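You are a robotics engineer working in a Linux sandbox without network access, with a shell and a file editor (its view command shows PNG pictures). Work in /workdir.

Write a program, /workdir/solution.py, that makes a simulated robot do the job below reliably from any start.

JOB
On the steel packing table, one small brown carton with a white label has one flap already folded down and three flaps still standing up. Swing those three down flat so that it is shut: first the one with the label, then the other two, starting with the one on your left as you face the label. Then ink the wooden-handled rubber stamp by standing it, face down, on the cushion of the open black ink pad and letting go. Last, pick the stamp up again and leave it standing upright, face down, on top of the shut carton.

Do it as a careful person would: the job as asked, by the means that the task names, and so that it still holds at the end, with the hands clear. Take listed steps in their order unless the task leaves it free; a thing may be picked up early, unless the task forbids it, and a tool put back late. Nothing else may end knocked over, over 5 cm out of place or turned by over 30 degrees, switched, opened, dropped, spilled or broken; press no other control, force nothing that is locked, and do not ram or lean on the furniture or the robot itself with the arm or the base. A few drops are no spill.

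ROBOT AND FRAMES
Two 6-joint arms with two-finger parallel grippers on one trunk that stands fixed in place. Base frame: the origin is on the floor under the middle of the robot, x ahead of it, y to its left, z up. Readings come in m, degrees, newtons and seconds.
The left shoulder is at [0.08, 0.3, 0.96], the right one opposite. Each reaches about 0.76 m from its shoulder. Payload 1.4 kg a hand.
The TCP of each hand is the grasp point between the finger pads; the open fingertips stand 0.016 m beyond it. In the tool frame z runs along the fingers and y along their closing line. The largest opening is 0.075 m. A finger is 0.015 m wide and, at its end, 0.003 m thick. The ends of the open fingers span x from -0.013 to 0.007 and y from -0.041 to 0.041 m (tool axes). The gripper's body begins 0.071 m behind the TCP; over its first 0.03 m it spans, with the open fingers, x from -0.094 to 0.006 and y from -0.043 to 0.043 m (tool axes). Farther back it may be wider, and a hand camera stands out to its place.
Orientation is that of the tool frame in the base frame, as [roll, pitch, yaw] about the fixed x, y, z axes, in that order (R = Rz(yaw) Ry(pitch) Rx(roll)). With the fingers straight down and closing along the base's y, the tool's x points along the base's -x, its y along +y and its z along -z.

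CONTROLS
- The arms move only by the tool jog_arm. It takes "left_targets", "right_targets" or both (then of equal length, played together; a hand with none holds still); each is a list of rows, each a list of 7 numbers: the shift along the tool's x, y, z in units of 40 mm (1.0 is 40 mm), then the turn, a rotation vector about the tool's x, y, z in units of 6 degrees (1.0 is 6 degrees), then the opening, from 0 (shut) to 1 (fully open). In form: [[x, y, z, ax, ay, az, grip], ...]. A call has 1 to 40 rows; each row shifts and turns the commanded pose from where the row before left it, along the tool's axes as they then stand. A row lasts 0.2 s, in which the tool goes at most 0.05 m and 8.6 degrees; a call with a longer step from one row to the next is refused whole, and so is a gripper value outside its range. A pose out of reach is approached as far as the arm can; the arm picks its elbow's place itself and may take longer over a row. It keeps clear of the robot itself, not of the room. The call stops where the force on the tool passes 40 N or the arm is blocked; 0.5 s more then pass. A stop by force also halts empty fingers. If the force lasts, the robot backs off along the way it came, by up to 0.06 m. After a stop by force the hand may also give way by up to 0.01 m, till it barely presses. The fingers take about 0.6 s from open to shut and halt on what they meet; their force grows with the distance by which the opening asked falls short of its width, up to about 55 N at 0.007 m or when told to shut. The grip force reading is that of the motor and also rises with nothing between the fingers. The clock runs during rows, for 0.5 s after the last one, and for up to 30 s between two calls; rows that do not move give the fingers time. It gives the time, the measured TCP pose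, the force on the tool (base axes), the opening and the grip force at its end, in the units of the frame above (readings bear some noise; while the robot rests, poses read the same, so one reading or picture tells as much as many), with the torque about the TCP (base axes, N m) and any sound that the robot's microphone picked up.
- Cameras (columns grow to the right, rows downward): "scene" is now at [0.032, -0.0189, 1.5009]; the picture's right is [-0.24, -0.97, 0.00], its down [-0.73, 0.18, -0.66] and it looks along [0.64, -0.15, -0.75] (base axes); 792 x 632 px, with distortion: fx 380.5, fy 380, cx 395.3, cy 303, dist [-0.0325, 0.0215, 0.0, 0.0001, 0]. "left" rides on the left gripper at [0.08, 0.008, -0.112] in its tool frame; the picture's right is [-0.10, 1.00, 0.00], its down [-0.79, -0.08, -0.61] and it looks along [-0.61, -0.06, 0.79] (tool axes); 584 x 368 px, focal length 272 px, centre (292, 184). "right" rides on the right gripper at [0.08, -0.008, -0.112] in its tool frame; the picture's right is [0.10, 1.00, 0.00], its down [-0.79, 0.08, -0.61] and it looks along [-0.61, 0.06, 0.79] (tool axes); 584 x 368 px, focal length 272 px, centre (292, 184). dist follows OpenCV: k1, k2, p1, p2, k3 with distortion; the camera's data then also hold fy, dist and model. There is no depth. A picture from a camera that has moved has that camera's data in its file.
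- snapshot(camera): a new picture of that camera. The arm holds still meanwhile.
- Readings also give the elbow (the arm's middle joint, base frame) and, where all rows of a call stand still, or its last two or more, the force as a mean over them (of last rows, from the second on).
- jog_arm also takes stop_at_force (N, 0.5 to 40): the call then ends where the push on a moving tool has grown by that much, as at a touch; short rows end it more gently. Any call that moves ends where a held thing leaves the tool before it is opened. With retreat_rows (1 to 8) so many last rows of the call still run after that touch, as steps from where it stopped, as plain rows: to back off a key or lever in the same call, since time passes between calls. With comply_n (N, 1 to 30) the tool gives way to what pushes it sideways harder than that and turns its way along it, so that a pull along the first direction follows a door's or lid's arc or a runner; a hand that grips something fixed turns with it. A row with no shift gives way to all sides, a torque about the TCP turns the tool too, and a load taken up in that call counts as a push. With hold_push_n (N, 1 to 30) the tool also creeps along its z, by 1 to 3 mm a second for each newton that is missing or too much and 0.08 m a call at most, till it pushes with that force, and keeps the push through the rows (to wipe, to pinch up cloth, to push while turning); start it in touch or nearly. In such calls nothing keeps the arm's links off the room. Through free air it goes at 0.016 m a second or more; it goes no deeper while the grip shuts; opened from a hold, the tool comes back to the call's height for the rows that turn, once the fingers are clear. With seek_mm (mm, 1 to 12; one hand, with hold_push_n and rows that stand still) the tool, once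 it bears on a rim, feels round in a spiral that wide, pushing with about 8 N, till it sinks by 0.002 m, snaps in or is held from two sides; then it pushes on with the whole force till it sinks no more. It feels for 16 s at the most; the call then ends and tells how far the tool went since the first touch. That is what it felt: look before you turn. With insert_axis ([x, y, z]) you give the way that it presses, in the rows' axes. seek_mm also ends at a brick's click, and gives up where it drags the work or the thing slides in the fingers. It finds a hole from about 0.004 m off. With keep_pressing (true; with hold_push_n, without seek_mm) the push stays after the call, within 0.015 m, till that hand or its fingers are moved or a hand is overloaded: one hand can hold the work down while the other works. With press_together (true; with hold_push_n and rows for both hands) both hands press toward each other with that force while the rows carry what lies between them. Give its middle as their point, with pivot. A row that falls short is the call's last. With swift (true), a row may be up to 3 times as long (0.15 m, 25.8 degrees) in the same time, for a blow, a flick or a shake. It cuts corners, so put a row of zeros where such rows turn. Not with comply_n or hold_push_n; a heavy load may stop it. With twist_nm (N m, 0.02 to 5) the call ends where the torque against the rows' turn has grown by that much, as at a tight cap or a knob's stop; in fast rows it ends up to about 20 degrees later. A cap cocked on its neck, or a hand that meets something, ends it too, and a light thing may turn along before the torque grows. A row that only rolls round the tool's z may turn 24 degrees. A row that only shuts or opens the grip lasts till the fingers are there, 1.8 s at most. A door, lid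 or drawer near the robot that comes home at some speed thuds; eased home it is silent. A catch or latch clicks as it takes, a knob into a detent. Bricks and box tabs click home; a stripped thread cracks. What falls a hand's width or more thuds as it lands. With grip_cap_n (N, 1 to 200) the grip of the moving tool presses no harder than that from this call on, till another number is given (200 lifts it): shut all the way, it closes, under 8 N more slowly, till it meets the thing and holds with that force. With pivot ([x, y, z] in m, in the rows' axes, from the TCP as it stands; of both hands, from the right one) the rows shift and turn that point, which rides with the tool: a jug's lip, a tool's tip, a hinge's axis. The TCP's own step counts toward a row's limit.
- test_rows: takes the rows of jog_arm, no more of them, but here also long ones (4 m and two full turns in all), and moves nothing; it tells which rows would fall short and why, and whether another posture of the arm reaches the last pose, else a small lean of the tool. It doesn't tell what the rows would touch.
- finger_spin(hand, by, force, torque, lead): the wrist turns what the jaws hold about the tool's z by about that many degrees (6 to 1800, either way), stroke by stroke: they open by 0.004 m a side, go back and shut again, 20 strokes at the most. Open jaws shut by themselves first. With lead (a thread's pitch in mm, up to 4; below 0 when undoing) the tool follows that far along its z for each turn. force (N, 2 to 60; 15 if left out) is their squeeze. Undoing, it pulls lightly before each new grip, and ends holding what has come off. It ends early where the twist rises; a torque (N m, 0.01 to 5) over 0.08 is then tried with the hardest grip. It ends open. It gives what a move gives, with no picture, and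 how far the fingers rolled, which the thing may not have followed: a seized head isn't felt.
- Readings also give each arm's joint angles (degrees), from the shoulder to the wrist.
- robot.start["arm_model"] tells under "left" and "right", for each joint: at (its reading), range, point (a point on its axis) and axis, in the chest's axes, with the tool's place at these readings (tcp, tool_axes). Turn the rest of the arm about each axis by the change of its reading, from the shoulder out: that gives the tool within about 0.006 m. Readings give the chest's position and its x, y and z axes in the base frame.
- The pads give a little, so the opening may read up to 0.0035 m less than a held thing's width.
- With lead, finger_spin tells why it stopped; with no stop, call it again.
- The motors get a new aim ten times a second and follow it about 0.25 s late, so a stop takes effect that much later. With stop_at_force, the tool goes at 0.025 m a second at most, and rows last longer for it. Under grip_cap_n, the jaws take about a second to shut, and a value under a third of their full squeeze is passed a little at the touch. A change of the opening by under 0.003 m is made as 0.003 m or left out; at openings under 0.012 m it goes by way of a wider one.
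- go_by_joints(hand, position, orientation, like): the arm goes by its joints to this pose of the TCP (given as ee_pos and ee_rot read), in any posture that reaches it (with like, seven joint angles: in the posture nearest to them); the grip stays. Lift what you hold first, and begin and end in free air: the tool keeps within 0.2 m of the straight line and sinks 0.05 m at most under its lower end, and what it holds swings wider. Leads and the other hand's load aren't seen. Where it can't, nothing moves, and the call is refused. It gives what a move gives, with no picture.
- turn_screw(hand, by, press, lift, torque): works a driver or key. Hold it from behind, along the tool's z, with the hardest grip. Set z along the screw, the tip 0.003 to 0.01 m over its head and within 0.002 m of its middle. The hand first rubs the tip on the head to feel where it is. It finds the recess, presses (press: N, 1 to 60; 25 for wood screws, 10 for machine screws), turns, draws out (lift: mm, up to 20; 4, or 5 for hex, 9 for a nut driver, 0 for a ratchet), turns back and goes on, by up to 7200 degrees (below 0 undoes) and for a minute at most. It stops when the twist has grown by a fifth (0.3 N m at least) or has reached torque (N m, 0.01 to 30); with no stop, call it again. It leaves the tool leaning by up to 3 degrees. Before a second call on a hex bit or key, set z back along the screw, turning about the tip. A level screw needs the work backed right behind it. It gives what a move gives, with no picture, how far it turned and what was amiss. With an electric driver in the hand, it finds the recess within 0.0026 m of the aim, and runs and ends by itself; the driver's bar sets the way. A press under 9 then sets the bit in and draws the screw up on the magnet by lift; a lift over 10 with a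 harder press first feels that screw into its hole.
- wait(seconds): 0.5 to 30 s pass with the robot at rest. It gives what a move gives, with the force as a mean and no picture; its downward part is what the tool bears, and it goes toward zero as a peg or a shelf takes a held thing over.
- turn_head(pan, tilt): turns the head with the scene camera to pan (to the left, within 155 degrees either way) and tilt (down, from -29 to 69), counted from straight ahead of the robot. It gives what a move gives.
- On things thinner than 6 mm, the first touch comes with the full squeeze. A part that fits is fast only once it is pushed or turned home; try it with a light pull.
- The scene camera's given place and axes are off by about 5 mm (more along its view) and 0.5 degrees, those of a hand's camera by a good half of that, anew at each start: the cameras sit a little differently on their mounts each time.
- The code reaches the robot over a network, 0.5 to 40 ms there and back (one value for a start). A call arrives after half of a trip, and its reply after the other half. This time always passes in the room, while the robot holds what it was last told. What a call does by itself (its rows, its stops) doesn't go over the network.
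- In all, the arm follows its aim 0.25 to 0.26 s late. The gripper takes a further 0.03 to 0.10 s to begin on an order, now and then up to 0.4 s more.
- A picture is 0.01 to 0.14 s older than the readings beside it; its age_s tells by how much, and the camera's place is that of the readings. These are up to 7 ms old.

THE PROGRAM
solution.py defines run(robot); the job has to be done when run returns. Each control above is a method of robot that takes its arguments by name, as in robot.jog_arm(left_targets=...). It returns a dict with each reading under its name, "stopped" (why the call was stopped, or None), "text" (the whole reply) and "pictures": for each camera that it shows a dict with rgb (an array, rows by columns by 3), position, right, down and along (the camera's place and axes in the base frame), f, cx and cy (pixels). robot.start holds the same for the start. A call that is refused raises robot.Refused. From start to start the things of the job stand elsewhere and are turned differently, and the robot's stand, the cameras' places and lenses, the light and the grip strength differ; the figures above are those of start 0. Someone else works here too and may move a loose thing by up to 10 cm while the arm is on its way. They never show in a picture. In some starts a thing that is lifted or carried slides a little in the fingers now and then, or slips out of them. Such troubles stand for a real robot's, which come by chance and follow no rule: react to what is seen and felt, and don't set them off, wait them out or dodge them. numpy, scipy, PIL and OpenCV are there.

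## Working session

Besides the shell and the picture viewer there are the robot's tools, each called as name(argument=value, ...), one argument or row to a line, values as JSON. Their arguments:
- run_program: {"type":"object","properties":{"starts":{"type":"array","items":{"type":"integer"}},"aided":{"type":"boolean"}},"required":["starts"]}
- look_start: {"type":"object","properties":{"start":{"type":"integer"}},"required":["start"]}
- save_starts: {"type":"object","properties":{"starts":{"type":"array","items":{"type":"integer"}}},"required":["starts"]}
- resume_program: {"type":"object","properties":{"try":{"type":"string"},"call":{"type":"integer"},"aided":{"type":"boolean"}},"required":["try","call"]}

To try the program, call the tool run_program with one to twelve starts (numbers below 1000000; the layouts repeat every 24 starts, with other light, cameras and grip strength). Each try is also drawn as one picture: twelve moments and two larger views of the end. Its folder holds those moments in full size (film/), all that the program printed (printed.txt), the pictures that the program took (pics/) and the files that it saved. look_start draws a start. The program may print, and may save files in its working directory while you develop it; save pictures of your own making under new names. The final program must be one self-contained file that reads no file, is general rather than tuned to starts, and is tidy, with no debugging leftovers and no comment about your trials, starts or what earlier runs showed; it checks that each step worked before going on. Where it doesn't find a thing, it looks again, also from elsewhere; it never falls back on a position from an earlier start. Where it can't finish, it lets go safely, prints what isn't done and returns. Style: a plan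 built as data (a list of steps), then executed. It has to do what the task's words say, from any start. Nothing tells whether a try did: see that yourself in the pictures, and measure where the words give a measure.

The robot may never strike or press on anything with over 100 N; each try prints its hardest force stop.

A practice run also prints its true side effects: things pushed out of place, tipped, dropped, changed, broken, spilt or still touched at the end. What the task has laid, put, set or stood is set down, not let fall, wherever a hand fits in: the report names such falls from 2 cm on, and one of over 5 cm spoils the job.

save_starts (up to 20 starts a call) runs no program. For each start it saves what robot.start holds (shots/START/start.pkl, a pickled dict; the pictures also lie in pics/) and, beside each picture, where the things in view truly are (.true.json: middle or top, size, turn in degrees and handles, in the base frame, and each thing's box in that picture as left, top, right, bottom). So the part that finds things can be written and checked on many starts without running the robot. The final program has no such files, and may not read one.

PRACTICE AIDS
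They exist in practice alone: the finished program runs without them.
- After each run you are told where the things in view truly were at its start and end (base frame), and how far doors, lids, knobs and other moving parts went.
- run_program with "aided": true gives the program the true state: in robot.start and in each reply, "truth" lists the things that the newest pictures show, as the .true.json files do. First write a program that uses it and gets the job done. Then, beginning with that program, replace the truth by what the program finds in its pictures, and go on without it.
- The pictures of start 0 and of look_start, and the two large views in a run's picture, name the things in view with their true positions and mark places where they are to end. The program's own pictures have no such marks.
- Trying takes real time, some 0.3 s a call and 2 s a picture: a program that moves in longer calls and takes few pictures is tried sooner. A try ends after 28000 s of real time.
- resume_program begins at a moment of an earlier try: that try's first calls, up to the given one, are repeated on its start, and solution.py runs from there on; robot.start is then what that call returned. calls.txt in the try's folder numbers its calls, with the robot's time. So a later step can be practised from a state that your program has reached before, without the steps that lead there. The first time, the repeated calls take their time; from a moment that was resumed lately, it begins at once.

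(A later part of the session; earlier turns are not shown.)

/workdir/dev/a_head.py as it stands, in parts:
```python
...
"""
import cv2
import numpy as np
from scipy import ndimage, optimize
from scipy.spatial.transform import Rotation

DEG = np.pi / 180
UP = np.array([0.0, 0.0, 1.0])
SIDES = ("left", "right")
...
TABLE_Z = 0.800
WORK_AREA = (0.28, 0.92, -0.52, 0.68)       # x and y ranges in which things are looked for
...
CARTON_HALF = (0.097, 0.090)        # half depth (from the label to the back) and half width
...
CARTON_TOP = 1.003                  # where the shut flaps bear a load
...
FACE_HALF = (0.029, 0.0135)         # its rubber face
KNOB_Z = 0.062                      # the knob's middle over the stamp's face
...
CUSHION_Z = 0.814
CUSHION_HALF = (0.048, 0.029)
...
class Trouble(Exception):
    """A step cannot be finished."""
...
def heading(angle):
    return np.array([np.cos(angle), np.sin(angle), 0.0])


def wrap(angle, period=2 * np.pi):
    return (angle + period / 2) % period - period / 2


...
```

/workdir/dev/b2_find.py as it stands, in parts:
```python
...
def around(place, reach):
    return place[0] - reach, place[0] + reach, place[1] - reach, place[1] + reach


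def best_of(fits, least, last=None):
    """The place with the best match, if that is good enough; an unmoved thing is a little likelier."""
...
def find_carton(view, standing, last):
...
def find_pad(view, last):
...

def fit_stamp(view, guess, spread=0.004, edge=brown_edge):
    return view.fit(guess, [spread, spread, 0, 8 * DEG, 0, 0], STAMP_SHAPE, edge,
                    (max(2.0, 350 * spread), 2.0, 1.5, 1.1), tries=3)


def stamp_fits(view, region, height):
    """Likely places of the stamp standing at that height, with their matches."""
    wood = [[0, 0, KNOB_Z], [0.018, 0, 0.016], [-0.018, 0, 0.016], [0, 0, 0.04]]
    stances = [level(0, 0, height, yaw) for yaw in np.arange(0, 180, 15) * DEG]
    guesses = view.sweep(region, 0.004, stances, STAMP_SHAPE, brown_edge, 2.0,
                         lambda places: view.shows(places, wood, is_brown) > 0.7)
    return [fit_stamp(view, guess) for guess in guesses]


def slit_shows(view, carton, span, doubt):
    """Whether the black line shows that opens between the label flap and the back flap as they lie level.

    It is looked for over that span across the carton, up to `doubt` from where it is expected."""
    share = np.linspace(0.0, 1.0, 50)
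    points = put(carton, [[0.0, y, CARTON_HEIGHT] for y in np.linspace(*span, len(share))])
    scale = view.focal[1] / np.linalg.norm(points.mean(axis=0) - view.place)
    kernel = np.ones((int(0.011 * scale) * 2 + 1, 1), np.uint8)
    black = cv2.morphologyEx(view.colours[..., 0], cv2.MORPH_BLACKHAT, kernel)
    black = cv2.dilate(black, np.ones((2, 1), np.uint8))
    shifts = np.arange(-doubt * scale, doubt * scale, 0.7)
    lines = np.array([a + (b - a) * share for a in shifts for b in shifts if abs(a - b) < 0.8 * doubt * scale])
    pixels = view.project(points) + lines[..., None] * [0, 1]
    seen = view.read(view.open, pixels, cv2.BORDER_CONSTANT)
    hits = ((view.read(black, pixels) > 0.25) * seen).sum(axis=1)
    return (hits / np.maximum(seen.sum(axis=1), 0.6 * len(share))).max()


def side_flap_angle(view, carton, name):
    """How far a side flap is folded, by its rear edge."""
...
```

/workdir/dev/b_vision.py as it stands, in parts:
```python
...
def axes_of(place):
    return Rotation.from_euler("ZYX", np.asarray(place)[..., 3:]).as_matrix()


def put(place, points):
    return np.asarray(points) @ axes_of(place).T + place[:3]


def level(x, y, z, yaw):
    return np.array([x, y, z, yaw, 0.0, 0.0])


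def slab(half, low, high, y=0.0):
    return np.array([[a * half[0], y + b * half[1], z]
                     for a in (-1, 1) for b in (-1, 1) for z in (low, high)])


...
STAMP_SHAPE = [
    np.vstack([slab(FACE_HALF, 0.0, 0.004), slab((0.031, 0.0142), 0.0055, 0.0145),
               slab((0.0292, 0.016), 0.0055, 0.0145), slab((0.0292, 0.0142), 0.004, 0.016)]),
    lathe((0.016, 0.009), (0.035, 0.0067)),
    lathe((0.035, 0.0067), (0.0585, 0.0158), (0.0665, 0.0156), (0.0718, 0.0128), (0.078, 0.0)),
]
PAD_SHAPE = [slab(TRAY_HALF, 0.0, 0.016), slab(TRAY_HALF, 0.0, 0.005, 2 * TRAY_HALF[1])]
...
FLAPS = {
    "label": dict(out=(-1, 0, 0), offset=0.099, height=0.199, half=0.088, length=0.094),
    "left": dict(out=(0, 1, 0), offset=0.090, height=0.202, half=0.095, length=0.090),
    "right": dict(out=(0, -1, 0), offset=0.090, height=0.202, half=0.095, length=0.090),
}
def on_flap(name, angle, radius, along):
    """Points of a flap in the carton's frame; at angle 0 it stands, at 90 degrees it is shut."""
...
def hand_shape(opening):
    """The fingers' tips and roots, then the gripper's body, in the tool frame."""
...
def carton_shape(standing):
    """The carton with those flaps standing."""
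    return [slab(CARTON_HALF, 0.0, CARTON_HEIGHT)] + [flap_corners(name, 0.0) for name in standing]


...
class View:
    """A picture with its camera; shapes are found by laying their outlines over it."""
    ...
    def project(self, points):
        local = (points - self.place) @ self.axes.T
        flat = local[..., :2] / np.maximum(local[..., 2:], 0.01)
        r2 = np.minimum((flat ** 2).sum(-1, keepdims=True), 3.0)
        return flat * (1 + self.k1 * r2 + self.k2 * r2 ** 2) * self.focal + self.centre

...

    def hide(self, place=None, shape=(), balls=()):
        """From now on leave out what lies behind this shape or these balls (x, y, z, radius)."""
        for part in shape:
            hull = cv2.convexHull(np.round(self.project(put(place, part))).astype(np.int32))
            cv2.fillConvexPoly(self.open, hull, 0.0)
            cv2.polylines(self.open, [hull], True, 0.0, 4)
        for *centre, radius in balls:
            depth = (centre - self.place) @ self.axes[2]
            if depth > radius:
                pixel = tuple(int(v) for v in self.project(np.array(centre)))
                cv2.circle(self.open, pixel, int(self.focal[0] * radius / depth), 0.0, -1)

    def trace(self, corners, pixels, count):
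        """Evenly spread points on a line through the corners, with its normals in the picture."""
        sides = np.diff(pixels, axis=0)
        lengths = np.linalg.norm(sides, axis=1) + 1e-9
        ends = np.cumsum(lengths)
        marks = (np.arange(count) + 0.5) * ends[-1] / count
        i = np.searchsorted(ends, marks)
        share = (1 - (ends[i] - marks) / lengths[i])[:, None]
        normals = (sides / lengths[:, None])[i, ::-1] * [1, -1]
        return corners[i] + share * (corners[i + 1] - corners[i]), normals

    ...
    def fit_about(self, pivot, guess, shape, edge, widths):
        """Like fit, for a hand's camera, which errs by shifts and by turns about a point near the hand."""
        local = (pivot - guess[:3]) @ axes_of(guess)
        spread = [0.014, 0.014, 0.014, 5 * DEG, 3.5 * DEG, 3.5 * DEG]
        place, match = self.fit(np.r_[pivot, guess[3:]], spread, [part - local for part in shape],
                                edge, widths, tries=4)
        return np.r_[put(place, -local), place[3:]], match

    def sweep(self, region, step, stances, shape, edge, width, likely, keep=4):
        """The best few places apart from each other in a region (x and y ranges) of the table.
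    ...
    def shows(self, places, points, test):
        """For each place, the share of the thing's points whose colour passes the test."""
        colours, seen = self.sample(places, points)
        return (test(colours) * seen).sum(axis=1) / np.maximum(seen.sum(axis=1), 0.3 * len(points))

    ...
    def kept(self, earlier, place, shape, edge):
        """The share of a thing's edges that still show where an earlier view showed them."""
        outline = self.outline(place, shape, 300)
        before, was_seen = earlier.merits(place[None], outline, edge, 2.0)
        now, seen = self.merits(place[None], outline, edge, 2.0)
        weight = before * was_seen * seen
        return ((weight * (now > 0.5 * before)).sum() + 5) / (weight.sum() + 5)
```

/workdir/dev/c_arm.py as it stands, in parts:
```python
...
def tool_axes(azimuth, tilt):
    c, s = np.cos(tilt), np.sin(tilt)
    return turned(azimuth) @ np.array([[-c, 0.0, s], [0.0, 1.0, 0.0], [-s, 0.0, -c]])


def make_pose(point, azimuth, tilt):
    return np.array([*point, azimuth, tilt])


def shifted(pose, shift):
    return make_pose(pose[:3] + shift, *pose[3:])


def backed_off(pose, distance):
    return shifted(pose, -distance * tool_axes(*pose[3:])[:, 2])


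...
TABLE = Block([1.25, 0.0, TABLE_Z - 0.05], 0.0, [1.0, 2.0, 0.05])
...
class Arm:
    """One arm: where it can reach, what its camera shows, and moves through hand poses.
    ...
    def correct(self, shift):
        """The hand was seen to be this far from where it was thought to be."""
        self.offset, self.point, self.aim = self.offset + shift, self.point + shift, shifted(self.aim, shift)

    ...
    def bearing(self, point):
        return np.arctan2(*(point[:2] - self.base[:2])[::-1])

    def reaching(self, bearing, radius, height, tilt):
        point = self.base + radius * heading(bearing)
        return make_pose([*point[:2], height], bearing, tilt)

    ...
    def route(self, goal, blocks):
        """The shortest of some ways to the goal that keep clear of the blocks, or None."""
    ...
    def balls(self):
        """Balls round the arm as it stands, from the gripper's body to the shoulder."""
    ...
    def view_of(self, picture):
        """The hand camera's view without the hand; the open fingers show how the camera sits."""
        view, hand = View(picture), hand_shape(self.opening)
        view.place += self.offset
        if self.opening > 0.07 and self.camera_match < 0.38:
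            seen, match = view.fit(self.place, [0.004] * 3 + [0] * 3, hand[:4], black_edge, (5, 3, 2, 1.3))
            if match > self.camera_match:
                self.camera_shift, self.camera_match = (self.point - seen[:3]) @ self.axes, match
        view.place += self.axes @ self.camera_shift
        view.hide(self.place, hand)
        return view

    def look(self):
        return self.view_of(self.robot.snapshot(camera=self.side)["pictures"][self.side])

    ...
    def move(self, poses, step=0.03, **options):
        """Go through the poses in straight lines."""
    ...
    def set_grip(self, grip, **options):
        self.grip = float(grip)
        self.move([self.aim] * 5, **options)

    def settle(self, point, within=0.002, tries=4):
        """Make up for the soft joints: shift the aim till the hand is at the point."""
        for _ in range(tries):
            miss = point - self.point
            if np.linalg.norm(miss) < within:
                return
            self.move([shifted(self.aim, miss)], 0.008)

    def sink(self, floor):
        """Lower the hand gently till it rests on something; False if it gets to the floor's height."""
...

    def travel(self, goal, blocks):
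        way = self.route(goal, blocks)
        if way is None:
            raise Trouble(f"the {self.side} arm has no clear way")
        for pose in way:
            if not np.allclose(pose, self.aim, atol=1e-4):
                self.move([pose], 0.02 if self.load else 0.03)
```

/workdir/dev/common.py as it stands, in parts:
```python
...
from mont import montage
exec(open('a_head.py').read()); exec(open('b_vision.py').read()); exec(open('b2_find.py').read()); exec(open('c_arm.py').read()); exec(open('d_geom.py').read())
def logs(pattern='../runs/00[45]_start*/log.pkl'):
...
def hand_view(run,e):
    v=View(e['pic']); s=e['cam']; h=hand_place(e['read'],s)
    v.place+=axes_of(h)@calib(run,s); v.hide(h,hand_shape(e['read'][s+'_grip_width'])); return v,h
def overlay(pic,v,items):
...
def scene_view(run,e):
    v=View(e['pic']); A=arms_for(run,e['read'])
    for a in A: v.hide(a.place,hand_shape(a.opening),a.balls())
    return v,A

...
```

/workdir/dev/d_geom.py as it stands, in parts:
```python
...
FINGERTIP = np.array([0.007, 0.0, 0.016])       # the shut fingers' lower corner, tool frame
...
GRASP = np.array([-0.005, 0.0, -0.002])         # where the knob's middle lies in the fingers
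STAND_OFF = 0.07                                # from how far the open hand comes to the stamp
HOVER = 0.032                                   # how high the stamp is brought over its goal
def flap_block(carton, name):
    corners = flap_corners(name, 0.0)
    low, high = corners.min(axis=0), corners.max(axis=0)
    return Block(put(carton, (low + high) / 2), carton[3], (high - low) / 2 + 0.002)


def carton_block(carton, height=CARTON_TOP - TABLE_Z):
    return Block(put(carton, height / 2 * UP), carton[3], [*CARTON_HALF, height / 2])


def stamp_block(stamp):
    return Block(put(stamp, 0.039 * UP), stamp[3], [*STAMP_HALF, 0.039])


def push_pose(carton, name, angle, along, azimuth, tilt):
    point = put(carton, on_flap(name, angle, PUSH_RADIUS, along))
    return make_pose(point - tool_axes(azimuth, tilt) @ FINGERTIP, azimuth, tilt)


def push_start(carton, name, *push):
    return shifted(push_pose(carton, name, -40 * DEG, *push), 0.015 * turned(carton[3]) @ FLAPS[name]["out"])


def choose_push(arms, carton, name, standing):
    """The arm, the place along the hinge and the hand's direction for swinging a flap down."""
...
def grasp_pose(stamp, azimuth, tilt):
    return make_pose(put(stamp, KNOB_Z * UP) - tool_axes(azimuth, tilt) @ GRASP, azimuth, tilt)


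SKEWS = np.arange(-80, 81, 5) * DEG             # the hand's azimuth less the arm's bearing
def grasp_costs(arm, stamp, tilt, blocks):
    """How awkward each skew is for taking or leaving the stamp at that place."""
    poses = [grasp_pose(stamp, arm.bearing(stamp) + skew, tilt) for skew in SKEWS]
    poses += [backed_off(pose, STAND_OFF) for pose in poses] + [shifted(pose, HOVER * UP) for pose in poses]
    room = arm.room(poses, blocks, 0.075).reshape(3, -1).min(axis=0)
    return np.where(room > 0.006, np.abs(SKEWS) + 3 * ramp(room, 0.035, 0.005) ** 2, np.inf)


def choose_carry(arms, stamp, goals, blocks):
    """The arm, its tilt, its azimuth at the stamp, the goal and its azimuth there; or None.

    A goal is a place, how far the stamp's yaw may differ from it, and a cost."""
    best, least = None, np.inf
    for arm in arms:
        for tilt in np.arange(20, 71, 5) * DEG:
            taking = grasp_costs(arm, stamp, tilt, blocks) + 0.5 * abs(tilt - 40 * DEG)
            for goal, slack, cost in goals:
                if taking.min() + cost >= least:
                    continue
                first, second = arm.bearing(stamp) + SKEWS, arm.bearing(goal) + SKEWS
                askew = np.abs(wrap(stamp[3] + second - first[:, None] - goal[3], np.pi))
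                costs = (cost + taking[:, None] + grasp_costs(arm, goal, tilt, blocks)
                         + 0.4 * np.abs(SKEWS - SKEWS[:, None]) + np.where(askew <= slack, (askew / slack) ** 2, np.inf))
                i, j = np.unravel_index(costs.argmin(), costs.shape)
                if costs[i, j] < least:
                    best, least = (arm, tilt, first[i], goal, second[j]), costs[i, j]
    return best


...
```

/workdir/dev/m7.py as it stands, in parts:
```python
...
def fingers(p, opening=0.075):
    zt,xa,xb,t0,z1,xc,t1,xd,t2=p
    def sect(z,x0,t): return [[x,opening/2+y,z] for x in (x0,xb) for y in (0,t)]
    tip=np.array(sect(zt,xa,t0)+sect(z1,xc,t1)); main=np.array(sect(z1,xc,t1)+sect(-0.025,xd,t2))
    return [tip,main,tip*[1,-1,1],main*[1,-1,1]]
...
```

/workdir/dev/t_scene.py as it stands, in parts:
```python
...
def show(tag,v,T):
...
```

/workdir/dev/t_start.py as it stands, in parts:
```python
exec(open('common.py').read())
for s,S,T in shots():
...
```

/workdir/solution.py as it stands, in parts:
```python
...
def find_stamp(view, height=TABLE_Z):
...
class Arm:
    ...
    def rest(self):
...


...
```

```bash
cd /workdir/dev; python - <<'E'
import re
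s=open('b_vision.py').read()
old=s[s.index("    def hide(self"):s.index("    def trace(self")]
new='''    def without(self, place, shape, balls=()):
        """This view less what lies behind that shape and those balls (x, y, z, radius)."""
        view = copy.copy(self)
        view.open = self.open.copy()
        for part in shape:
            hull = cv2.convexHull(np.round(self.project(put(place, part))).astype(np.int32))
            cv2.fillConvexPoly(view.open, hull, 0.0)
            cv2.polylines(view.open, [hull], True, 0.0, 4)
        for *centre, radius in balls:
            depth = (centre - self.place) @ self.axes[2]
            if depth > radius:
                pixel = tuple(int(v) for v in self.project(np.array(centre)))
                cv2.circle(view.open, pixel, int(self.focal[0] * radius / depth), 0.0, -1)
        return view

'''
open('b_vision.py','w').write(s.replace(old,new))
s=open('a_head.py').read()
s=s.replace('import cv2\n','import copy\nfrom collections import namedtuple\n\nimport cv2\n').replace('from scipy import ndimage, optimize\n','')
open('a_head.py','w').write(s)
s=open('c_arm.py').read()
s=s.replace('''        view.hide(self.place, hand)
        return view
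''','''        return view.without(self.place, hand)
''')
old=s[s.index("    def travel(self"):]
new='''    def travel(self, goal, blocks, watch=lambda: None):
        """Go round the blocks to the goal; `watch` is called after each leg."""
        way = self.route(goal, blocks)
        if way is None:
            raise Trouble(f"the {self.side} arm has no clear way")
        for pose in way:
            if not np.allclose(pose, self.aim, atol=1e-4):
                self.move([pose], 0.02 if self.load else 0.03)
                watch()
'''
s=s.replace(old,new)
open('c_arm.py','w').write(s)
s=open('common.py').read()
s=s.replace("v.hide(h,hand_shape(e['read'][s+'_grip_width'])); return v,h","return v.without(h,hand_shape(e['read'][s+'_grip_width'])),h")
s=s.replace("v.hide(a.place","v=v.without(a.place")
open('common.py','w').write(s)

s=open('b2_find.py').read()
old=s[s.index("def stamp_fits("):s.index("def slit_shows(")]
new='''def find_stamp(view, pad, last, doubted):
    """The stamp standing on the table or on the cushion."""
    wood = [[0, 0, KNOB_Z], [0.018, 0, 0.016], [-0.018, 0, 0.016], [0, 0, 0.04]]
    ground = [0.05 * heading(angle) for angle in np.arange(0, 360, 30) * DEG]

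    def fit(guess):
        over_cushion = cushion_margin(pad, guess) > -0.025
        place, match = fit_stamp(view, level(*guess[:2], CUSHION_Z if over_cushion else TABLE_Z, guess[3]), 0.005)
        misses = sum(np.linalg.norm(place[:2] - other[:2]) < 0.015 for other in doubted)
        return place, match - 0.15 * view.shows(place[None], ground, is_brown)[0] - 0.06 * misses

    stances = [level(0, 0, TABLE_Z if last is None else last[2], yaw) for yaw in np.arange(0, 180, 15) * DEG]
    for region in ([] if last is None else [around(last, 0.12)]) + [WORK_AREA]:
        guesses = view.sweep(region, 0.004, stances, STAMP_SHAPE, brown_edge, 2.0,
                             lambda places: view.shows(places, wood, is_brown) > 0.7, 6)
        stamp = best_of([fit(guess) for guess in guesses + ([] if last is None else [last])], 0.36, last)
        if stamp is not None:
            return stamp
    return None


def cushion_margin(pad, stamp):
    """How far the stamp's face keeps inside the cushion's edges."""
    corners = (put(stamp, slab(FACE_HALF, 0.0, 0.0)) - pad[:3]) @ axes_of(pad)
    return (CUSHION_HALF - np.abs(corners[:, :2])).min()


'''
s=s.replace(old,new)
s=s.replace('''def fit_stamp(view, guess, spread=0.004, edge=brown_edge):
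    return view.fit(guess, [spread, spread, 0, 8 * DEG, 0, 0], STAMP_SHAPE, edge,''','''def fit_stamp(view, guess, spread):
    return view.fit(guess, [spread, spread, 0, 8 * DEG, 0, 0], STAMP_SHAPE, brown_edge,''')
open('b2_find.py','w').write(s)

s=open('d_geom.py').read()
old=s[s.index("def choose_carry("):]
new='''def leaving_costs(arm, tilt, twists, goal, blocks, leeway):
    """How awkward it is to leave the stamp at a goal, for each of its twists in the hand and each skew."""
    askew = np.abs(wrap(twists[:, None] + arm.bearing(goal.place) + SKEWS - goal.place[3], np.pi)) / goal.slack
    return goal.cost + grasp_costs(arm, goal.place, tilt, blocks) + np.where(askew <= leeway, askew ** 2, np.inf)


def choose_grasp(arms, stamp, goals, blocks):
    """The arm, azimuth and tilt with which the stamp can be taken and brought to one of the goals; or None."""
    best, least = None, np.inf
    for arm in arms:
        azimuths = arm.bearing(stamp) + SKEWS
        for tilt in np.arange(20, 71, 5) * DEG:
            taking = grasp_costs(arm, stamp, tilt, blocks) + 0.5 * abs(tilt - 40 * DEG)
            for goal in goals:
                if taking.min() + goal.cost < least:
                    costs = taking + (leaving_costs(arm, tilt, stamp[3] - azimuths, goal, blocks, 1.0)
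                                      + 0.4 * np.abs(SKEWS - SKEWS[:, None])).min(axis=1)
                    if costs.min() < least:
                        best, least = (arm, azimuths[costs.argmin()], tilt), costs.min()
    return best


def choose_release(arm, twist, goals, blocks):
    """The place at which the arm can best leave the stamp that it holds, and its hand's pose there; or None."""
    skew, tilt = arm.aim[3] - arm.bearing(arm.aim), arm.aim[4]
    costs = np.array([leaving_costs(arm, tilt, np.array([twist]), goal, blocks, 1.5)[0] for goal in goals])
    if not np.isfinite(costs).any():
        return None
    i, j = np.unravel_index((costs + 0.4 * np.abs(SKEWS - skew)).argmin(), costs.shape)
    azimuth = arm.bearing(goals[i].place) + SKEWS[j]
    place = level(*goals[i].place[:3], azimuth + twist)
    return place, grasp_pose(place, azimuth, tilt)


Goal = namedtuple("Goal", "place slack cost")   # slack: how far the stamp's yaw may differ from the place's


def cushion_goals(pad):
    return [Goal(level(*pad[:2], CUSHION_Z, pad[3]), 14 * DEG, 0.0)]


def carton_goals(carton):
    """Places on the left flap, which lies flattest, or else on the right one."""
    return [Goal(level(*put(carton, [-forward, side * 0.045, 0])[:2], CARTON_TOP, carton[3]), np.pi,
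                 12 * forward + 0.3 * (side < 0))
            for forward in (0.0, 0.025, 0.05) for side in (1, -1)]
'''
s=s.replace(old,new)
open('d_geom.py','w').write(s)
E
cat > e_job.py <<'E'


# ---------------------------------------------------------------- the job

HEAD_POSES = [(5, 48), (22, 53), (-15, 53), (5, 40)]        # pan and tilt, in degrees
CLEAR_HEIGHT = 1.08                                         # of a hand over the carton


class Job:
    """What is known of the table, and the deeds and checks of which the plan is made."""

    def __init__(self, robot):
        self.robot = robot
        self.arms = [Arm(robot, side) for side in SIDES]
        self.head = None
        self.overview = None            # the scene view in which the things were last found
        self.carton = self.pad = self.stamp = None
        self.unshut = list(FLAPS)
        self.upright = list(FLAPS)      # the flaps that have not been touched
        self.doubted = []               # places at which a hand's camera found no stamp
        self.carrier = None             # the arm that holds the stamp
        self.twist = 0.0                # the held stamp's yaw less that hand's azimuth
        self.slit_seen = False

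    # Looking

    def scene(self):
        view = View(self.robot.snapshot(camera="scene")["pictures"]["scene"])
        for arm in self.arms:
            view = view.without(arm.place, hand_shape(arm.opening), arm.balls())
        return view

    def held_stamp(self):
        arm = self.carrier
        return level(*(put(arm.place, GRASP) - KNOB_Z * UP), arm.aim[3] + self.twist)

    def without_held_stamp(self, view):
        if self.carrier is None:
            return view
        stamp = self.held_stamp()
        return view.without(stamp, [], [(*put(stamp, [x, 0, 0.015]), 0.03) for x in (-0.015, 0.015)])

    def locate(self, everything):
        """Find the things in a new overview; the name of the first that is missing, or None."""
        view = self.overview = self.without_held_stamp(self.scene())
        carton = find_carton(view, self.upright, self.carton)
        if carton is None:
            return "carton"
        self.carton = carton
        if not everything:
            return None
        view = view.without(carton, carton_shape(self.upright))
        pad = find_pad(view, self.pad)
        if pad is None:
            return "ink pad"
        self.pad = pad
        if self.carrier is None:
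            stamp = find_stamp(view, pad, self.stamp, self.doubted)
            if stamp is None:
                return "stamp"
            self.stamp = stamp
        return None

    def survey(self, everything):
        """Find the carton, or everything, turning the head to look again if need be."""
        for head in HEAD_POSES:
            if head != self.head:
                self.robot.turn_head(pan=head[0], tilt=head[1])
                self.head = head
            missing = self.locate(everything)
            if missing is None:
                return
        raise Trouble(f"the {missing} is not to be seen")

    def watch(self, everything):
        """Make sure that the things still stand where the overview showed them."""
        view = self.without_held_stamp(self.scene())
        things = [("carton", view, self.carton, carton_shape(self.upright), brown_edge)]
        if everything:
            view = view.without(self.carton, carton_shape(self.upright))
            things.append(("ink pad", view.without(self.stamp, STAMP_SHAPE), self.pad, PAD_SHAPE, black_edge))
            if self.carrier is None:
                things.append(("stamp", view, self.stamp, STAMP_SHAPE, brown_edge))
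        for name, view, *thing in things:
            if view.kept(self.overview, *thing) < 0.7:
                raise Trouble(f"the {name} has moved")

    # Going about

    def blocks(self, with_stamp=True):
        blocks = [TABLE, carton_block(self.carton)] + [flap_block(self.carton, name) for name in self.upright]
        if with_stamp and self.stamp is not None and self.carrier is None:
            blocks.append(stamp_block(self.stamp))
        return blocks

    def clear_view(self):
        for arm in self.arms:
            arm.move([make_pose([*arm.aim[:2], max(arm.aim[2], 0.92)], *arm.aim[3:]),
                      arm.reaching(arm.bearing(arm.aim), 0.26, 1.0, 15 * DEG)])
            arm.move([arm.rest])

    def carton_is_found(self):
        self.survey(False)
        return True

    def withdraw(self):
        """Bring the empty hands to rest."""
        for arm in self.arms:
            if arm is not self.carrier and self.carton is not None and np.linalg.norm(arm.aim - arm.rest) > 0.05:
                arm.travel(arm.rest, self.blocks())

    # The flaps

    def sight_carton(self, arm):
        """Learn from the hand's camera where the hand is beside the open carton."""
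        seen, match = arm.look().fit_about(arm.point, self.carton, carton_shape(self.upright), brown_edge,
                                           (16, 10, 6, 3.5, 2))
        shift = put(self.carton, (arm.point - seen[:3]) @ axes_of(seen)) - arm.point
        if match < 0.38 or np.linalg.norm(shift) > 0.045:
            return False
        for other in self.arms:
            other.correct(shift if other is arm else shift * [0.7, 0.7, 0.0])
        return True

    def finger_angle(self, arm, name):
        """The angle at which the fingertips would hold a flap."""
        tip = (put(arm.place, FINGERTIP) - self.carton[:3]) @ axes_of(self.carton) - on_flap(name, 0.0, 0.0, 0.0)
        return np.arctan2(-tip @ FLAPS[name]["out"], tip[2])

    def fold(self, name):
        """Swing a flap down with the tips of the shut fingers."""
        self.survey(False)
        arm, push = choose_push(self.arms, self.carton, name, self.unshut)
        start = push_start(self.carton, name, *push)
        arm.grip = 0.0
        arm.travel(start, self.blocks() + [flap_block(self.carton, name)], lambda: self.watch(False))
        sighted = len(self.upright) == len(FLAPS) and self.sight_carton(arm)
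        arm.settle(start[:3], 0.004)
        end = (75 if name != "label" else 78 if sighted else 60) * DEG
        self.upright = [other for other in self.upright if other != name]
        try:
            arm.move([push_pose(self.carton, name, angle, *push) for angle in np.linspace(-40 * DEG, end, 12)], 0.01)
            if name == "label":
                self.level_label_flap(arm, (100 if sighted else 112) * DEG)
            else:
                arm.sink(push_pose(self.carton, name, 90 * DEG, *push)[2] - 0.025)
        finally:
            arm.move([make_pose([*arm.aim[:2], CLEAR_HEIGHT], *arm.aim[3:])], 0.015)

    def level_label_flap(self, arm, farthest):
        """Nothing stops this flap, so it is eased down till it is seen to lie level."""
        while True:
            self.slit_seen = slit_shows(arm.look(), self.carton, (-0.06, 0.06), 0.03) >= 0.85
            if self.slit_seen or self.finger_angle(arm, "label") > farthest or arm.point[2] - arm.aim[2] > 0.03:
                return
            arm.move([shifted(arm.aim, -0.003 * UP)], 0.003)

    def flap_is_shut(self, name):
        self.survey(False)
        slit = slit_shows(self.overview, self.carton, (0.015, 0.05) if name == "left" else (-0.05, -0.015), 0.007)
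        if name == "label":
            shut = self.slit_seen or slit > 0.7
        else:
            shut = slit < 0.5 and side_flap_angle(self.overview, self.carton, name) >= 83 * DEG
        if shut:
            self.unshut.remove(name)
        return shut

    # The stamp

    def sight_stamp(self, arm, stamp):
        """The stamp as the hand's camera sees it near that place, and its match."""
        return arm.look().fit_about(put(stamp, KNOB_Z * UP), stamp, STAMP_SHAPE, brown_edge, (10, 6, 3.5, 2, 1.3))

    def take_stamp(self, arm, azimuth, tilt):
        """Take the stamp by its knob, led by the hand's camera, and lift it."""
        grasp = grasp_pose(self.stamp, azimuth, tilt)
        arm.grip = 1.0
        arm.travel(backed_off(grasp, STAND_OFF), self.blocks(), lambda: self.watch(True))
        try:
            for distance in (STAND_OFF, 0.03, 0.0):
                pose = backed_off(grasp, distance)
                arm.move([pose], 0.01)
                arm.settle(pose[:3], 0.003)
                seen, match = self.sight_stamp(arm, self.stamp)
                shift = put(self.stamp, KNOB_Z * UP) - put(seen, KNOB_Z * UP)
                if match < 0.38 or np.linalg.norm(shift) > 0.035:
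                    self.doubted.append(self.stamp)
                    raise Trouble("the stamp is not where it was seen")
                arm.correct(shift)
            arm.settle(grasp[:3])
            arm.set_grip(0.0, grip_cap_n=25)
            arm.set_grip(0.0)
            if not 0.02 < arm.opening < 0.036:
                raise Trouble("the fingers missed the knob")
        except Trouble:
            arm.set_grip(1.0)
            arm.move([backed_off(grasp, STAND_OFF)], 0.015)
            raise
        self.carrier, self.twist = arm, seen[3] - azimuth
        arm.load = [(*((put(self.stamp, [x, 0, 0.012]) - grasp[:3]) @ tool_axes(azimuth, tilt)), 0.018)
                    for x in (-0.018, 0.0, 0.018)]
        arm.move([shifted(arm.aim, 0.045 * UP)], 0.01)
        arm.settle(grasp[:3] + 0.045 * UP, 0.008)

    def sight_held_stamp(self, height=None):
        """Learn from the scene camera where the held stamp is; its place, or None if it does not show."""
        expected = self.held_stamp()
        guess = level(*expected[:2], expected[2] if height is None else height, expected[3])
        seen, match = fit_stamp(self.scene().without(self.carton, carton_shape([])), guess, 0.012)
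        if match < 0.36:
            return None
        self.carrier.correct(seen[:3] - expected[:3])
        return level(*seen[:3], expected[3])

    def set_stamp_down(self, place, pose):
        """Stand the held stamp at a place and let go."""
        arm, hover = self.carrier, shifted(pose, HOVER * UP)
        on_cushion = place[2] == CUSHION_Z
        arm.travel(hover, self.blocks(), lambda: self.watch(on_cushion))
        arm.settle(hover[:3], 0.003)
        if on_cushion and self.sight_held_stamp() is not None:
            arm.settle(hover[:3], 0.003)
        for tries_left in (2, 1, 0):
            arm.move([shifted(arm.aim, -0.01 * UP)], 0.005)
            if not arm.sink(pose[2] - 0.025):
                arm.move([hover], 0.01)
                raise Trouble("the stamp found nothing to stand on")
            seen = self.sight_held_stamp(CUSHION_Z) if on_cushion else None
            if seen is None or cushion_margin(self.pad, seen) >= 0.004 or not tries_left:
                break
            arm.move([shifted(arm.aim, 0.025 * UP)], 0.01)
            arm.settle(pose[:3] + 0.02 * UP)
        self.stamp = level(*self.held_stamp()[:2], place[2], place[3])
        self.carrier, arm.load = None, []
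        arm.set_grip(1.0)
        arm.move([backed_off(arm.aim, STAND_OFF)], 0.015)
        self.last_sight = self.sight_stamp(arm, self.stamp)

    def move_stamp(self, goals_at):
        """Stand the stamp at one of the goals that `goals_at` gives for the things as they are found."""
        if self.carrier is not None and self.carrier.opening < 0.018:
            self.carrier.load, self.carrier = [], None
            self.withdraw()
        self.survey(True)
        goals, blocks = goals_at(), self.blocks(with_stamp=False)
        if self.carrier is None:
            grasp = choose_grasp(self.arms, self.stamp, goals, blocks)
            if grasp is None:
                raise Trouble("no hand can bring the stamp there")
            self.take_stamp(*grasp)
        release = choose_release(self.carrier, self.twist, goals, blocks)
        if release is None:
            raise Trouble("the hand cannot bring the stamp there")
        self.set_stamp_down(*release)

    def ink_stamp(self):
        self.move_stamp(lambda: cushion_goals(self.pad))

    def stamp_is_on_cushion(self):
        self.survey(True)
        return cushion_margin(self.pad, self.stamp) >= -0.001

    def stamp_carton(self):
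        self.move_stamp(lambda: carton_goals(self.carton))

    def stamp_is_on_carton(self):
        self.survey(False)
        seen, match = fit_stamp(self.overview, self.stamp, 0.012)
        inside = np.abs((seen[:3] - self.carton[:3]) @ axes_of(self.carton))[:2] < CARTON_HALF
        return match > 0.25 and inside.all()


Step = namedtuple("Step", "title deed check details", defaults=[()])

PLAN = [
    Step("bring the arms out of the view", Job.clear_view, Job.carton_is_found),
    Step("shut the flap with the label", Job.fold, Job.flap_is_shut, ("label",)),
    Step("shut the left flap", Job.fold, Job.flap_is_shut, ("left",)),
    Step("shut the right flap", Job.fold, Job.flap_is_shut, ("right",)),
    Step("stand the stamp on the ink pad's cushion", Job.ink_stamp, Job.stamp_is_on_cushion),
    Step("stand the stamp on the carton", Job.stamp_carton, Job.stamp_is_on_carton),
]
ATTEMPTS = 5


def carry_out(job, step):
    """Do a step till its check holds; False if it does not after all attempts."""
    for _ in range(ATTEMPTS):
        try:
            try:
                step.deed(job, *step.details)
            finally:
                job.withdraw()
            if step.check(job, *step.details):
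                return True
            print(f"{step.title}: the check fails")
        except (Trouble, job.robot.Refused) as trouble:
            print(f"{step.title}: {trouble}")
    return False


def run(robot):
    job = Job(robot)
    for number, step in enumerate(PLAN):
        if not carry_out(job, step):
            print("Not done:", "; ".join(step.title for step in PLAN[number:]))
            return
    print("The carton is shut and the inked stamp stands on it.")
E
cat > spy.py <<'E'


# ======== dev wrapper
import pickle, builtins, sys, time, traceback
LOG = []
OUT = open("out.txt", "w")
def dbg(*a): builtins.print(*a, file=OUT, flush=True)
def print(*a): dbg("PRINT", *a); builtins.print(*a)
T = {}; J = {}
def mm(v): return (np.asarray(v) * 1000).round().astype(int)
def t_carton():
    b = T.get('printed parcel carton'); return b and level(*b['centre'][:2], 0.8, (b['yaw'] + 90) * DEG)
def t_stamp():
    t = T.get('rubber stamp'); return t and level(*t['centre'][:2], t['centre'][2] - 0.039, t['yaw'] * DEG)
def t_pad():
    if 'ink pad/top' in T: t = T['ink pad/top']; return level(*t['top'][:2], 0.8, t['yaw'] * DEG)
    if 'ink pad' in T:
        t = T['ink pad']; y = t['yaw'] * DEG; c = np.array(t['centre']) - 0.036 * heading(y + np.pi / 2); return level(*c[:2], 0.8, y)
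def t_flaps(): return [T.get("printed parcel carton %s flap" % n, {}).get("now") for n in ("front", "left", "right")]
def err(p, t, period=2 * np.pi):
    if p is None: return "NONE"
    if t is None: return str(p.round(3))
    return "%s %.0f" % (mm(p[:3] - t[:3]), wrap(p[3] - t[3], period) / DEG)
def callers():
    f = sys._getframe(2); o = []
    while f and len(o) < 6:
        if f.f_code.co_name not in ("<lambda>", "w", "call", "scene", "look", "carry_out", "run", "real_run", "job"): o.append(f.f_code.co_name)
        f = f.f_back
    return o
class Spy:
    def __init__(self, robot):
        self.r = robot; self.start = robot.start; self.last = robot.start; self.Refused = robot.Refused; self.n = 0; self.take(robot.start)
    def take(self, r):
        for t in r.get("truth", []):
            k = t["name"] + ("/top" if "top" in t else ""); old = T.get(k)
            if old and k in ("rubber stamp", "ink pad", "printed parcel carton"):
                d = np.array(t["centre"]) - old["centre"]
                if np.linalg.norm(d) > 0.012 and not (k == "rubber stamp" and J.get("job") and J["job"].carrier):
                    dbg("  !!! moved", k, mm(d), "yaw", old["yaw"], t["yaw"], "tilt", t.get("tilt"), "call", self.n)
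            T[k] = t
        if "time_s" in r: self.last = r
        if r.get("stopped"): dbg("  !!! stopped call", self.n, r["stopped"], "|", r["text"][:300].replace("\n", " "))
        return r
    def __getattr__(self, n):
        def call(**k):
            r = getattr(self.r, n)(**k); self.n += 1; self.take(r)
            if n == "snapshot":
                job = J.get("job"); who = callers()
                LOG.append(dict(label=who[0], who=who, call=self.n, cam=k["camera"], jpg=cv2.imencode(".png", r["pictures"][k["camera"]]["rgb"])[1],
                                pic={a: b for a, b in r["pictures"][k["camera"]].items() if a != "rgb"}, truth=dict(T),
                                read={a: v for a, v in self.last.items() if a not in ("pictures", "truth", "text", "arm_model")},
                                state=job and dict(carton=job.carton, pad=job.pad, stamp=job.stamp, upright=list(job.upright), twist=job.twist, carrier=job.carrier and job.carrier.side,
                                                   arms=[dict(offset=a.offset, aim=a.aim, shift=a.camera_shift) for a in job.arms])))
            return r
        return call
def after(owner, name, say):
    f = owner[name] if isinstance(owner, dict) else getattr(owner, name)
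    def w(*a, **k):
        t0 = time.time(); r = f(*a, **k)
        try: s = say(r, *a, **k)
        except Exception as e: s = "dbg error %r" % e
        if s: dbg("  [%d]" % J["spy"].n, name, s, *(["(%.0fs)" % (time.time() - t0)] if time.time() - t0 > 3 else []))
        return r
    if isinstance(owner, dict): owner[name] = w
    else: setattr(owner, name, w)
G = globals()
def rel(arm):
    t = T.get("rubber stamp")
    if not t: return ""
    return "knob-read(tool) %s yaw %.0f tilt %s open %.4f lag %s" % (mm((put(t_stamp(), KNOB_Z * UP) - arm.point + arm.offset) @ arm.axes), t["yaw"], t.get("tilt"), arm.opening, mm(arm.point - arm.aim[:3]))
def t_margin():
    return "true margin %.0f" % (1000 * cushion_margin(t_pad(), t_stamp())) if T else ""
after(G, "best_of", lambda r, fits, least, last=None: "%s" % sorted([round(float(f[1]), 2) for f in fits])[::-1][:4])
after(G, "find_carton", lambda r, *a: err(r, t_carton()) + " flaps %s" % t_flaps())
after(G, "find_pad", lambda r, *a: err(r, t_pad()))
after(G, "find_stamp", lambda r, v, pad, *a: err(r, t_stamp(), np.pi) + (" margin %.0f " % (1000 * cushion_margin(pad, r)) + t_margin() if r is not None and r[2] > .81 else ""))
after(G, "choose_push", lambda r, a, c, n, s: "%s %s %s %s" % (n, r[0].side, mm(r[1][0]), np.round(np.array(r[1][1:]) / DEG)))
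after(G, "choose_grasp", lambda r, a, s, *b: r and "%s skew %.0f tilt %.0f" % (r[0].side, (r[1] - r[0].bearing(s)) / DEG, r[2] / DEG))
after(G, "choose_release", lambda r, a, t, g, b: r and "%s skew %.0f askew %.0f" % (r[0][:3].round(3), (r[1][3] - a.bearing(r[0])) / DEG, wrap(r[0][3] - g[0].place[3], np.pi) / DEG))
after(G, "slit_shows", lambda r, v, c, span, d: "%.2f %s %s" % (r, span, t_flaps()) + (" finger %s" % [round(J["job"].finger_angle(a, "label") / DEG) for a in J["job"].arms if np.linalg.norm(a.aim - a.rest) > .1] if d > .02 else ""))
after(G, "side_flap_angle", lambda r, *a: "%.0f" % (r / DEG))
after(G, "fit_stamp", lambda r, v, g, s: s > .01 and "m %.2f moved %s err %s rel.pad %s" % (r[1], err(r[0], g, np.pi), err(r[0], t_stamp(), np.pi), T and mm((r[0] - J["job"].pad - t_stamp() + t_pad())[:2])))
after(View, "kept", lambda r, v, e, p, s, edge: r < 0.9 and "%.2f %s" % (r, "pad" if s is PAD_SHAPE else "stamp" if s is STAMP_SHAPE else "carton"))
after(View, "fit_about", lambda r, v, p, g, s, *a: "m %.2f shift %s turn %s" % (r[1], mm(put(r[0], (p - g[:3]) @ axes_of(g)) - p), np.round(wrap(r[0][3:] - g[3:]) / DEG)))
after(Arm, "correct", lambda r, a, s: "%s %s -> %s" % (a.side, mm(s), mm(a.offset)))
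after(Arm, "set_grip", lambda r, a, g, **k: not k and "%s %s" % (g, rel(a)))
after(Arm, "sink", lambda r, a, f: "%s z %.3f %s" % (r, a.point[2], t_flaps() if not a.load else rel(a) + " " + t_margin()))
after(Job, "take_stamp", lambda r, j, a, *b: rel(a))
after(Job, "set_stamp_down", lambda r, j, *b: "%s %s" % (T.get("rubber stamp"), t_margin()))
real_run = run
def run(robot):
    J["spy"] = Spy(robot); t0 = time.time()
    init = Job.__init__
    def w(self, r): init(self, r); J["job"] = self
    Job.__init__ = w
    try: real_run(J["spy"])
    except Exception: dbg(traceback.format_exc()); raise
    finally:
        dbg("END", t_flaps(), T.get("rubber stamp"), "calls", J["spy"].n, "real %.0f s" % (time.time() - t0))
        pickle.dump(LOG, open("log.pkl", "wb"))
E
cat > build.sh <<'E'
#!/bin/bash
cd /workdir/dev
cat a_head.py b_vision.py b2_find.py c_arm.py d_geom.py e_job.py > ../solution.py
[ "$1" = dev ] && cat spy.py >> ../solution.py
python -c "compile(open('../solution.py').read(),'s','exec')" && wc -l ../solution.py
E
chmod +x build.sh; ./build.sh dev; python -m pyflakes ../solution.py 2>&1 | head
```

```text
1263 ../solution.py
python3.13: No module named pyflakes
```

run_program(
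  starts=[5,7],
  aided=true,
)

```text
start 5: the program ran to its end; ended at 286 s after 163 calls; force stops 0; side effects: stamp is still touched; picture: runs/007_start5/film.png
truly, at the start (base frame, m): printed parcel carton front flap middle [0.468, 0.062, 1.048], turned to -1.7 degrees (shut 90.0, open -10.0); printed parcel carton left flap middle [0.562, 0.154, 1.049], turned to -0.0 degrees (shut 90.0, open -10.0); printed parcel carton right flap middle [0.57, -0.023, 1.049], turned to -1.0 degrees (shut 90.0, open -10.0); rubber stamp middle [0.517, 0.368, 0.839], turned -112.0 degrees; ink pad top [0.716, 0.373, 0.814], turned 109.0 degrees; printed parcel carton middle [0.566, 0.066, 0.901], turned -88.0 degrees; snack catalogue middle [0.454, 0.531, 0.802], turned -85.0 degrees; snack catalogue middle [0.454, 0.534, 0.807], turned -87.0 degrees; snack catalogue middle [0.454, 0.537, 0.811], turned -88.0 degrees; ink pad middle [0.682, 0.361, 0.808], turned 109.0 degrees; printed parcel carton back flap middle [0.613, 0.068, 0.999], turned to 90.0 degrees (shut 90.0, open -10.0); long parcel carton left flap middle [0.532, -0.614, 1.049], turned to 1.4 degrees (shut 90.0, open -10.0); long parcel carton middle [0.539, -0.701, 0.901], turned -85.0 degrees
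truly, at the end (base frame, m): printed parcel carton front flap middle [0.519, 0.064, 0.995], turned to 94.9 degrees (shut 90.0, open -10.0); printed parcel carton left flap middle [0.565, 0.107, 1.002], turned to 90.2 degrees (shut 90.0, open -10.0); printed parcel carton right flap middle [0.568, 0.025, 1.003], turned to 88.2 degrees (shut 90.0, open -10.0); rubber stamp middle [0.702, 0.368, 0.905], turned -70.0 degrees; ink pad top [0.716, 0.373, 0.814], turned 109.0 degrees; printed parcel carton middle [0.566, 0.066, 0.901], turned -88.0 degrees; ink pad middle [0.682, 0.361, 0.808], turned 109.0 degrees; chilli cracker bag middle [0.929, 0.497, 0.983], turned -3.0 degrees; half packed parcel carton left flap middle [0.861, 0.574, 1.049], turned to -6.2 degrees (shut 90.0, open -10.0); half packed parcel carton front flap middle [0.949, 0.47, 1.048], turned to -2.2 degrees (shut 90.0, open -10.0); chilli cracker bag middle [0.931, 0.544, 0.994], turned -4.0 degrees; long parcel carton front flap middle [0.429, -0.71, 1.047], turned to -10.0 degrees (shut 90.0, open -10.0); half packed parcel carton middle [0.955, 0.568, 0.901], turned -3.0 degrees; snack catalogue middle [0.454, 0.537, 0.811], turned -88.0 degrees; snack catalogue middle [0.454, 0.534, 0.807], turned -87.0 degrees; snack catalogue middle [0.454, 0.531, 0.802], turned -85.0 degrees
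truly, parts that move: printed parcel carton front flap turns from 90 (shut) to -10 (open) degrees: -1.7 at the start, -1.7 to 94.9 on the way, 94.9 at the end; printed parcel carton left flap turns from 90 (shut) to -10 (open) degrees: -0 at the start, -0 to 90.2 on the way, 90.2 at the end; printed parcel carton right flap turns from 90 (shut) to -10 (open) degrees: -1 at the start, -1 to 88.2 on the way, 88.2 at the end; printed parcel carton back flap turns from 90 (shut) to -10 (open) degrees: 90 at the start, 90 to 90.2 on the way, 90.2 at the end; long parcel carton left flap turns from 90 (shut) to -10 (open) degrees: 1.4 at the start, 1.4 to 1.4 on the way, 1.4 at the end; long parcel carton front flap turns from 90 (shut) to -10 (open) degrees: -10 at the start, -10 to -10 on the way, -10 at the end; long parcel carton right flap turns from 90 (shut) to -10 (open) degrees: 0 at the start, 0 to 0 on the way, 0 at the end; rice cracker case front flap turns from 90 (shut) to -10 (open) degrees: 97.2 at the start, 97.2 to 97.2 on the way, 97.2 at the end
stand the stamp on the carton: the hand cannot bring the stamp there
stand the stamp on the carton: the hand cannot bring the stamp there
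stand the stamp on the carton: the hand cannot bring the stamp there
stand the stamp on the carton: the hand cannot bring the stamp there
stand the stamp on the carton: the hand cannot bring the stamp there
Not done: stand the stamp on the carton

start 7: the program ran to its end; ended at 243 s after 125 calls; force stops 0; side effects: stamp is still touched; picture: runs/007_start7/film.png
truly, at the start (base frame, m): printed parcel carton front flap middle [0.468, 0.072, 1.048], turned to -1.7 degrees (shut 90.0, open -10.0); printed parcel carton left flap middle [0.562, 0.164, 1.049], turned to -0.0 degrees (shut 90.0, open -10.0); printed parcel carton right flap middle [0.57, -0.013, 1.049], turned to -1.0 degrees (shut 90.0, open -10.0); rubber stamp middle [0.444, 0.384, 0.839], turned -94.0 degrees; ink pad top [0.575, 0.34, 0.814], turned -142.0 degrees; printed parcel carton middle [0.566, 0.076, 0.901], turned -88.0 degrees; ink pad middle [0.597, 0.312, 0.808], turned -142.0 degrees; snack catalogue middle [0.454, 0.541, 0.802], turned -85.0 degrees; snack catalogue middle [0.454, 0.544, 0.807], turned -87.0 degrees; snack catalogue middle [0.454, 0.547, 0.811], turned -88.0 degrees; printed parcel carton back flap middle [0.613, 0.078, 0.999], turned to 90.0 degrees (shut 90.0, open -10.0); long parcel carton left flap middle [0.532, -0.614, 1.049], turned to 1.4 degrees (shut 90.0, open -10.0); long parcel carton middle [0.539, -0.701, 0.901], turned -85.0 degrees
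truly, at the end (base frame, m): printed parcel carton front flap middle [0.519, 0.074, 0.996], turned to 93.2 degrees (shut 90.0, open -10.0); printed parcel carton left flap middle [0.565, 0.117, 1.002], turned to 90.2 degrees (shut 90.0, open -10.0); printed parcel carton right flap middle [0.568, 0.035, 1.003], turned to 88.2 degrees (shut 90.0, open -10.0); rubber stamp middle [0.585, 0.342, 0.9], turned -136.0 degrees; ink pad top [0.575, 0.34, 0.814], turned -142.0 degrees; printed parcel carton middle [0.566, 0.076, 0.901], turned -88.0 degrees; ink pad middle [0.597, 0.312, 0.808], turned -142.0 degrees; snack catalogue middle [0.454, 0.541, 0.802], turned -85.0 degrees; snack catalogue middle [0.454, 0.544, 0.807], turned -87.0 degrees; snack catalogue middle [0.454, 0.547, 0.811], turned -88.0 degrees; long parcel carton front flap middle [0.429, -0.71, 1.047], turned to -10.0 degrees (shut 90.0, open -10.0); long parcel carton left flap middle [0.532, -0.614, 1.049], turned to 1.4 degrees (shut 90.0, open -10.0); chilli cracker bag middle [0.929, 0.497, 0.983], turned -3.0 degrees; half packed parcel carton left flap middle [0.861, 0.574, 1.049], turned to -6.2 degrees (shut 90.0, open -10.0); long parcel carton middle [0.539, -0.701, 0.901], turned -85.0 degrees; chilli cracker bag middle [0.931, 0.544, 0.994], turned -4.0 degrees
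truly, parts that move: printed parcel carton front flap turns from 90 (shut) to -10 (open) degrees: -1.7 at the start, -1.7 to 93.2 on the way, 93.2 at the end; printed parcel carton left flap turns from 90 (shut) to -10 (open) degrees: -0 at the start, -0 to 90.2 on the way, 90.2 at the end; printed parcel carton right flap turns from 90 (shut) to -10 (open) degrees: -1 at the start, -1 to 88.2 on the way, 88.2 at the end; printed parcel carton back flap turns from 90 (shut) to -10 (open) degrees: 90 at the start, 90 to 90.2 on the way, 90.2 at the end; long parcel carton left flap turns from 90 (shut) to -10 (open) degrees: 1.4 at the start, 1.4 to 1.4 on the way, 1.4 at the end; long parcel carton front flap turns from 90 (shut) to -10 (open) degrees: -10 at the start, -10 to -10 on the way, -10 at the end; long parcel carton right flap turns from 90 (shut) to -10 (open) degrees: 0 at the start, 0 to 0 on the way, 0 at the end; rice cracker case front flap turns from 90 (shut) to -10 (open) degrees: 97.2 at the start, 97.2 to 97.2 on the way, 97.2 at the end
stand the stamp on the carton: the hand cannot bring the stamp there
stand the stamp on the carton: the hand cannot bring the stamp there
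stand the stamp on the carton: the hand cannot bring the stamp there
stand the stamp on the carton: the hand cannot bring the stamp there
stand the stamp on the carton: the hand cannot bring the stamp there
Not done: stand the stamp on the carton
```

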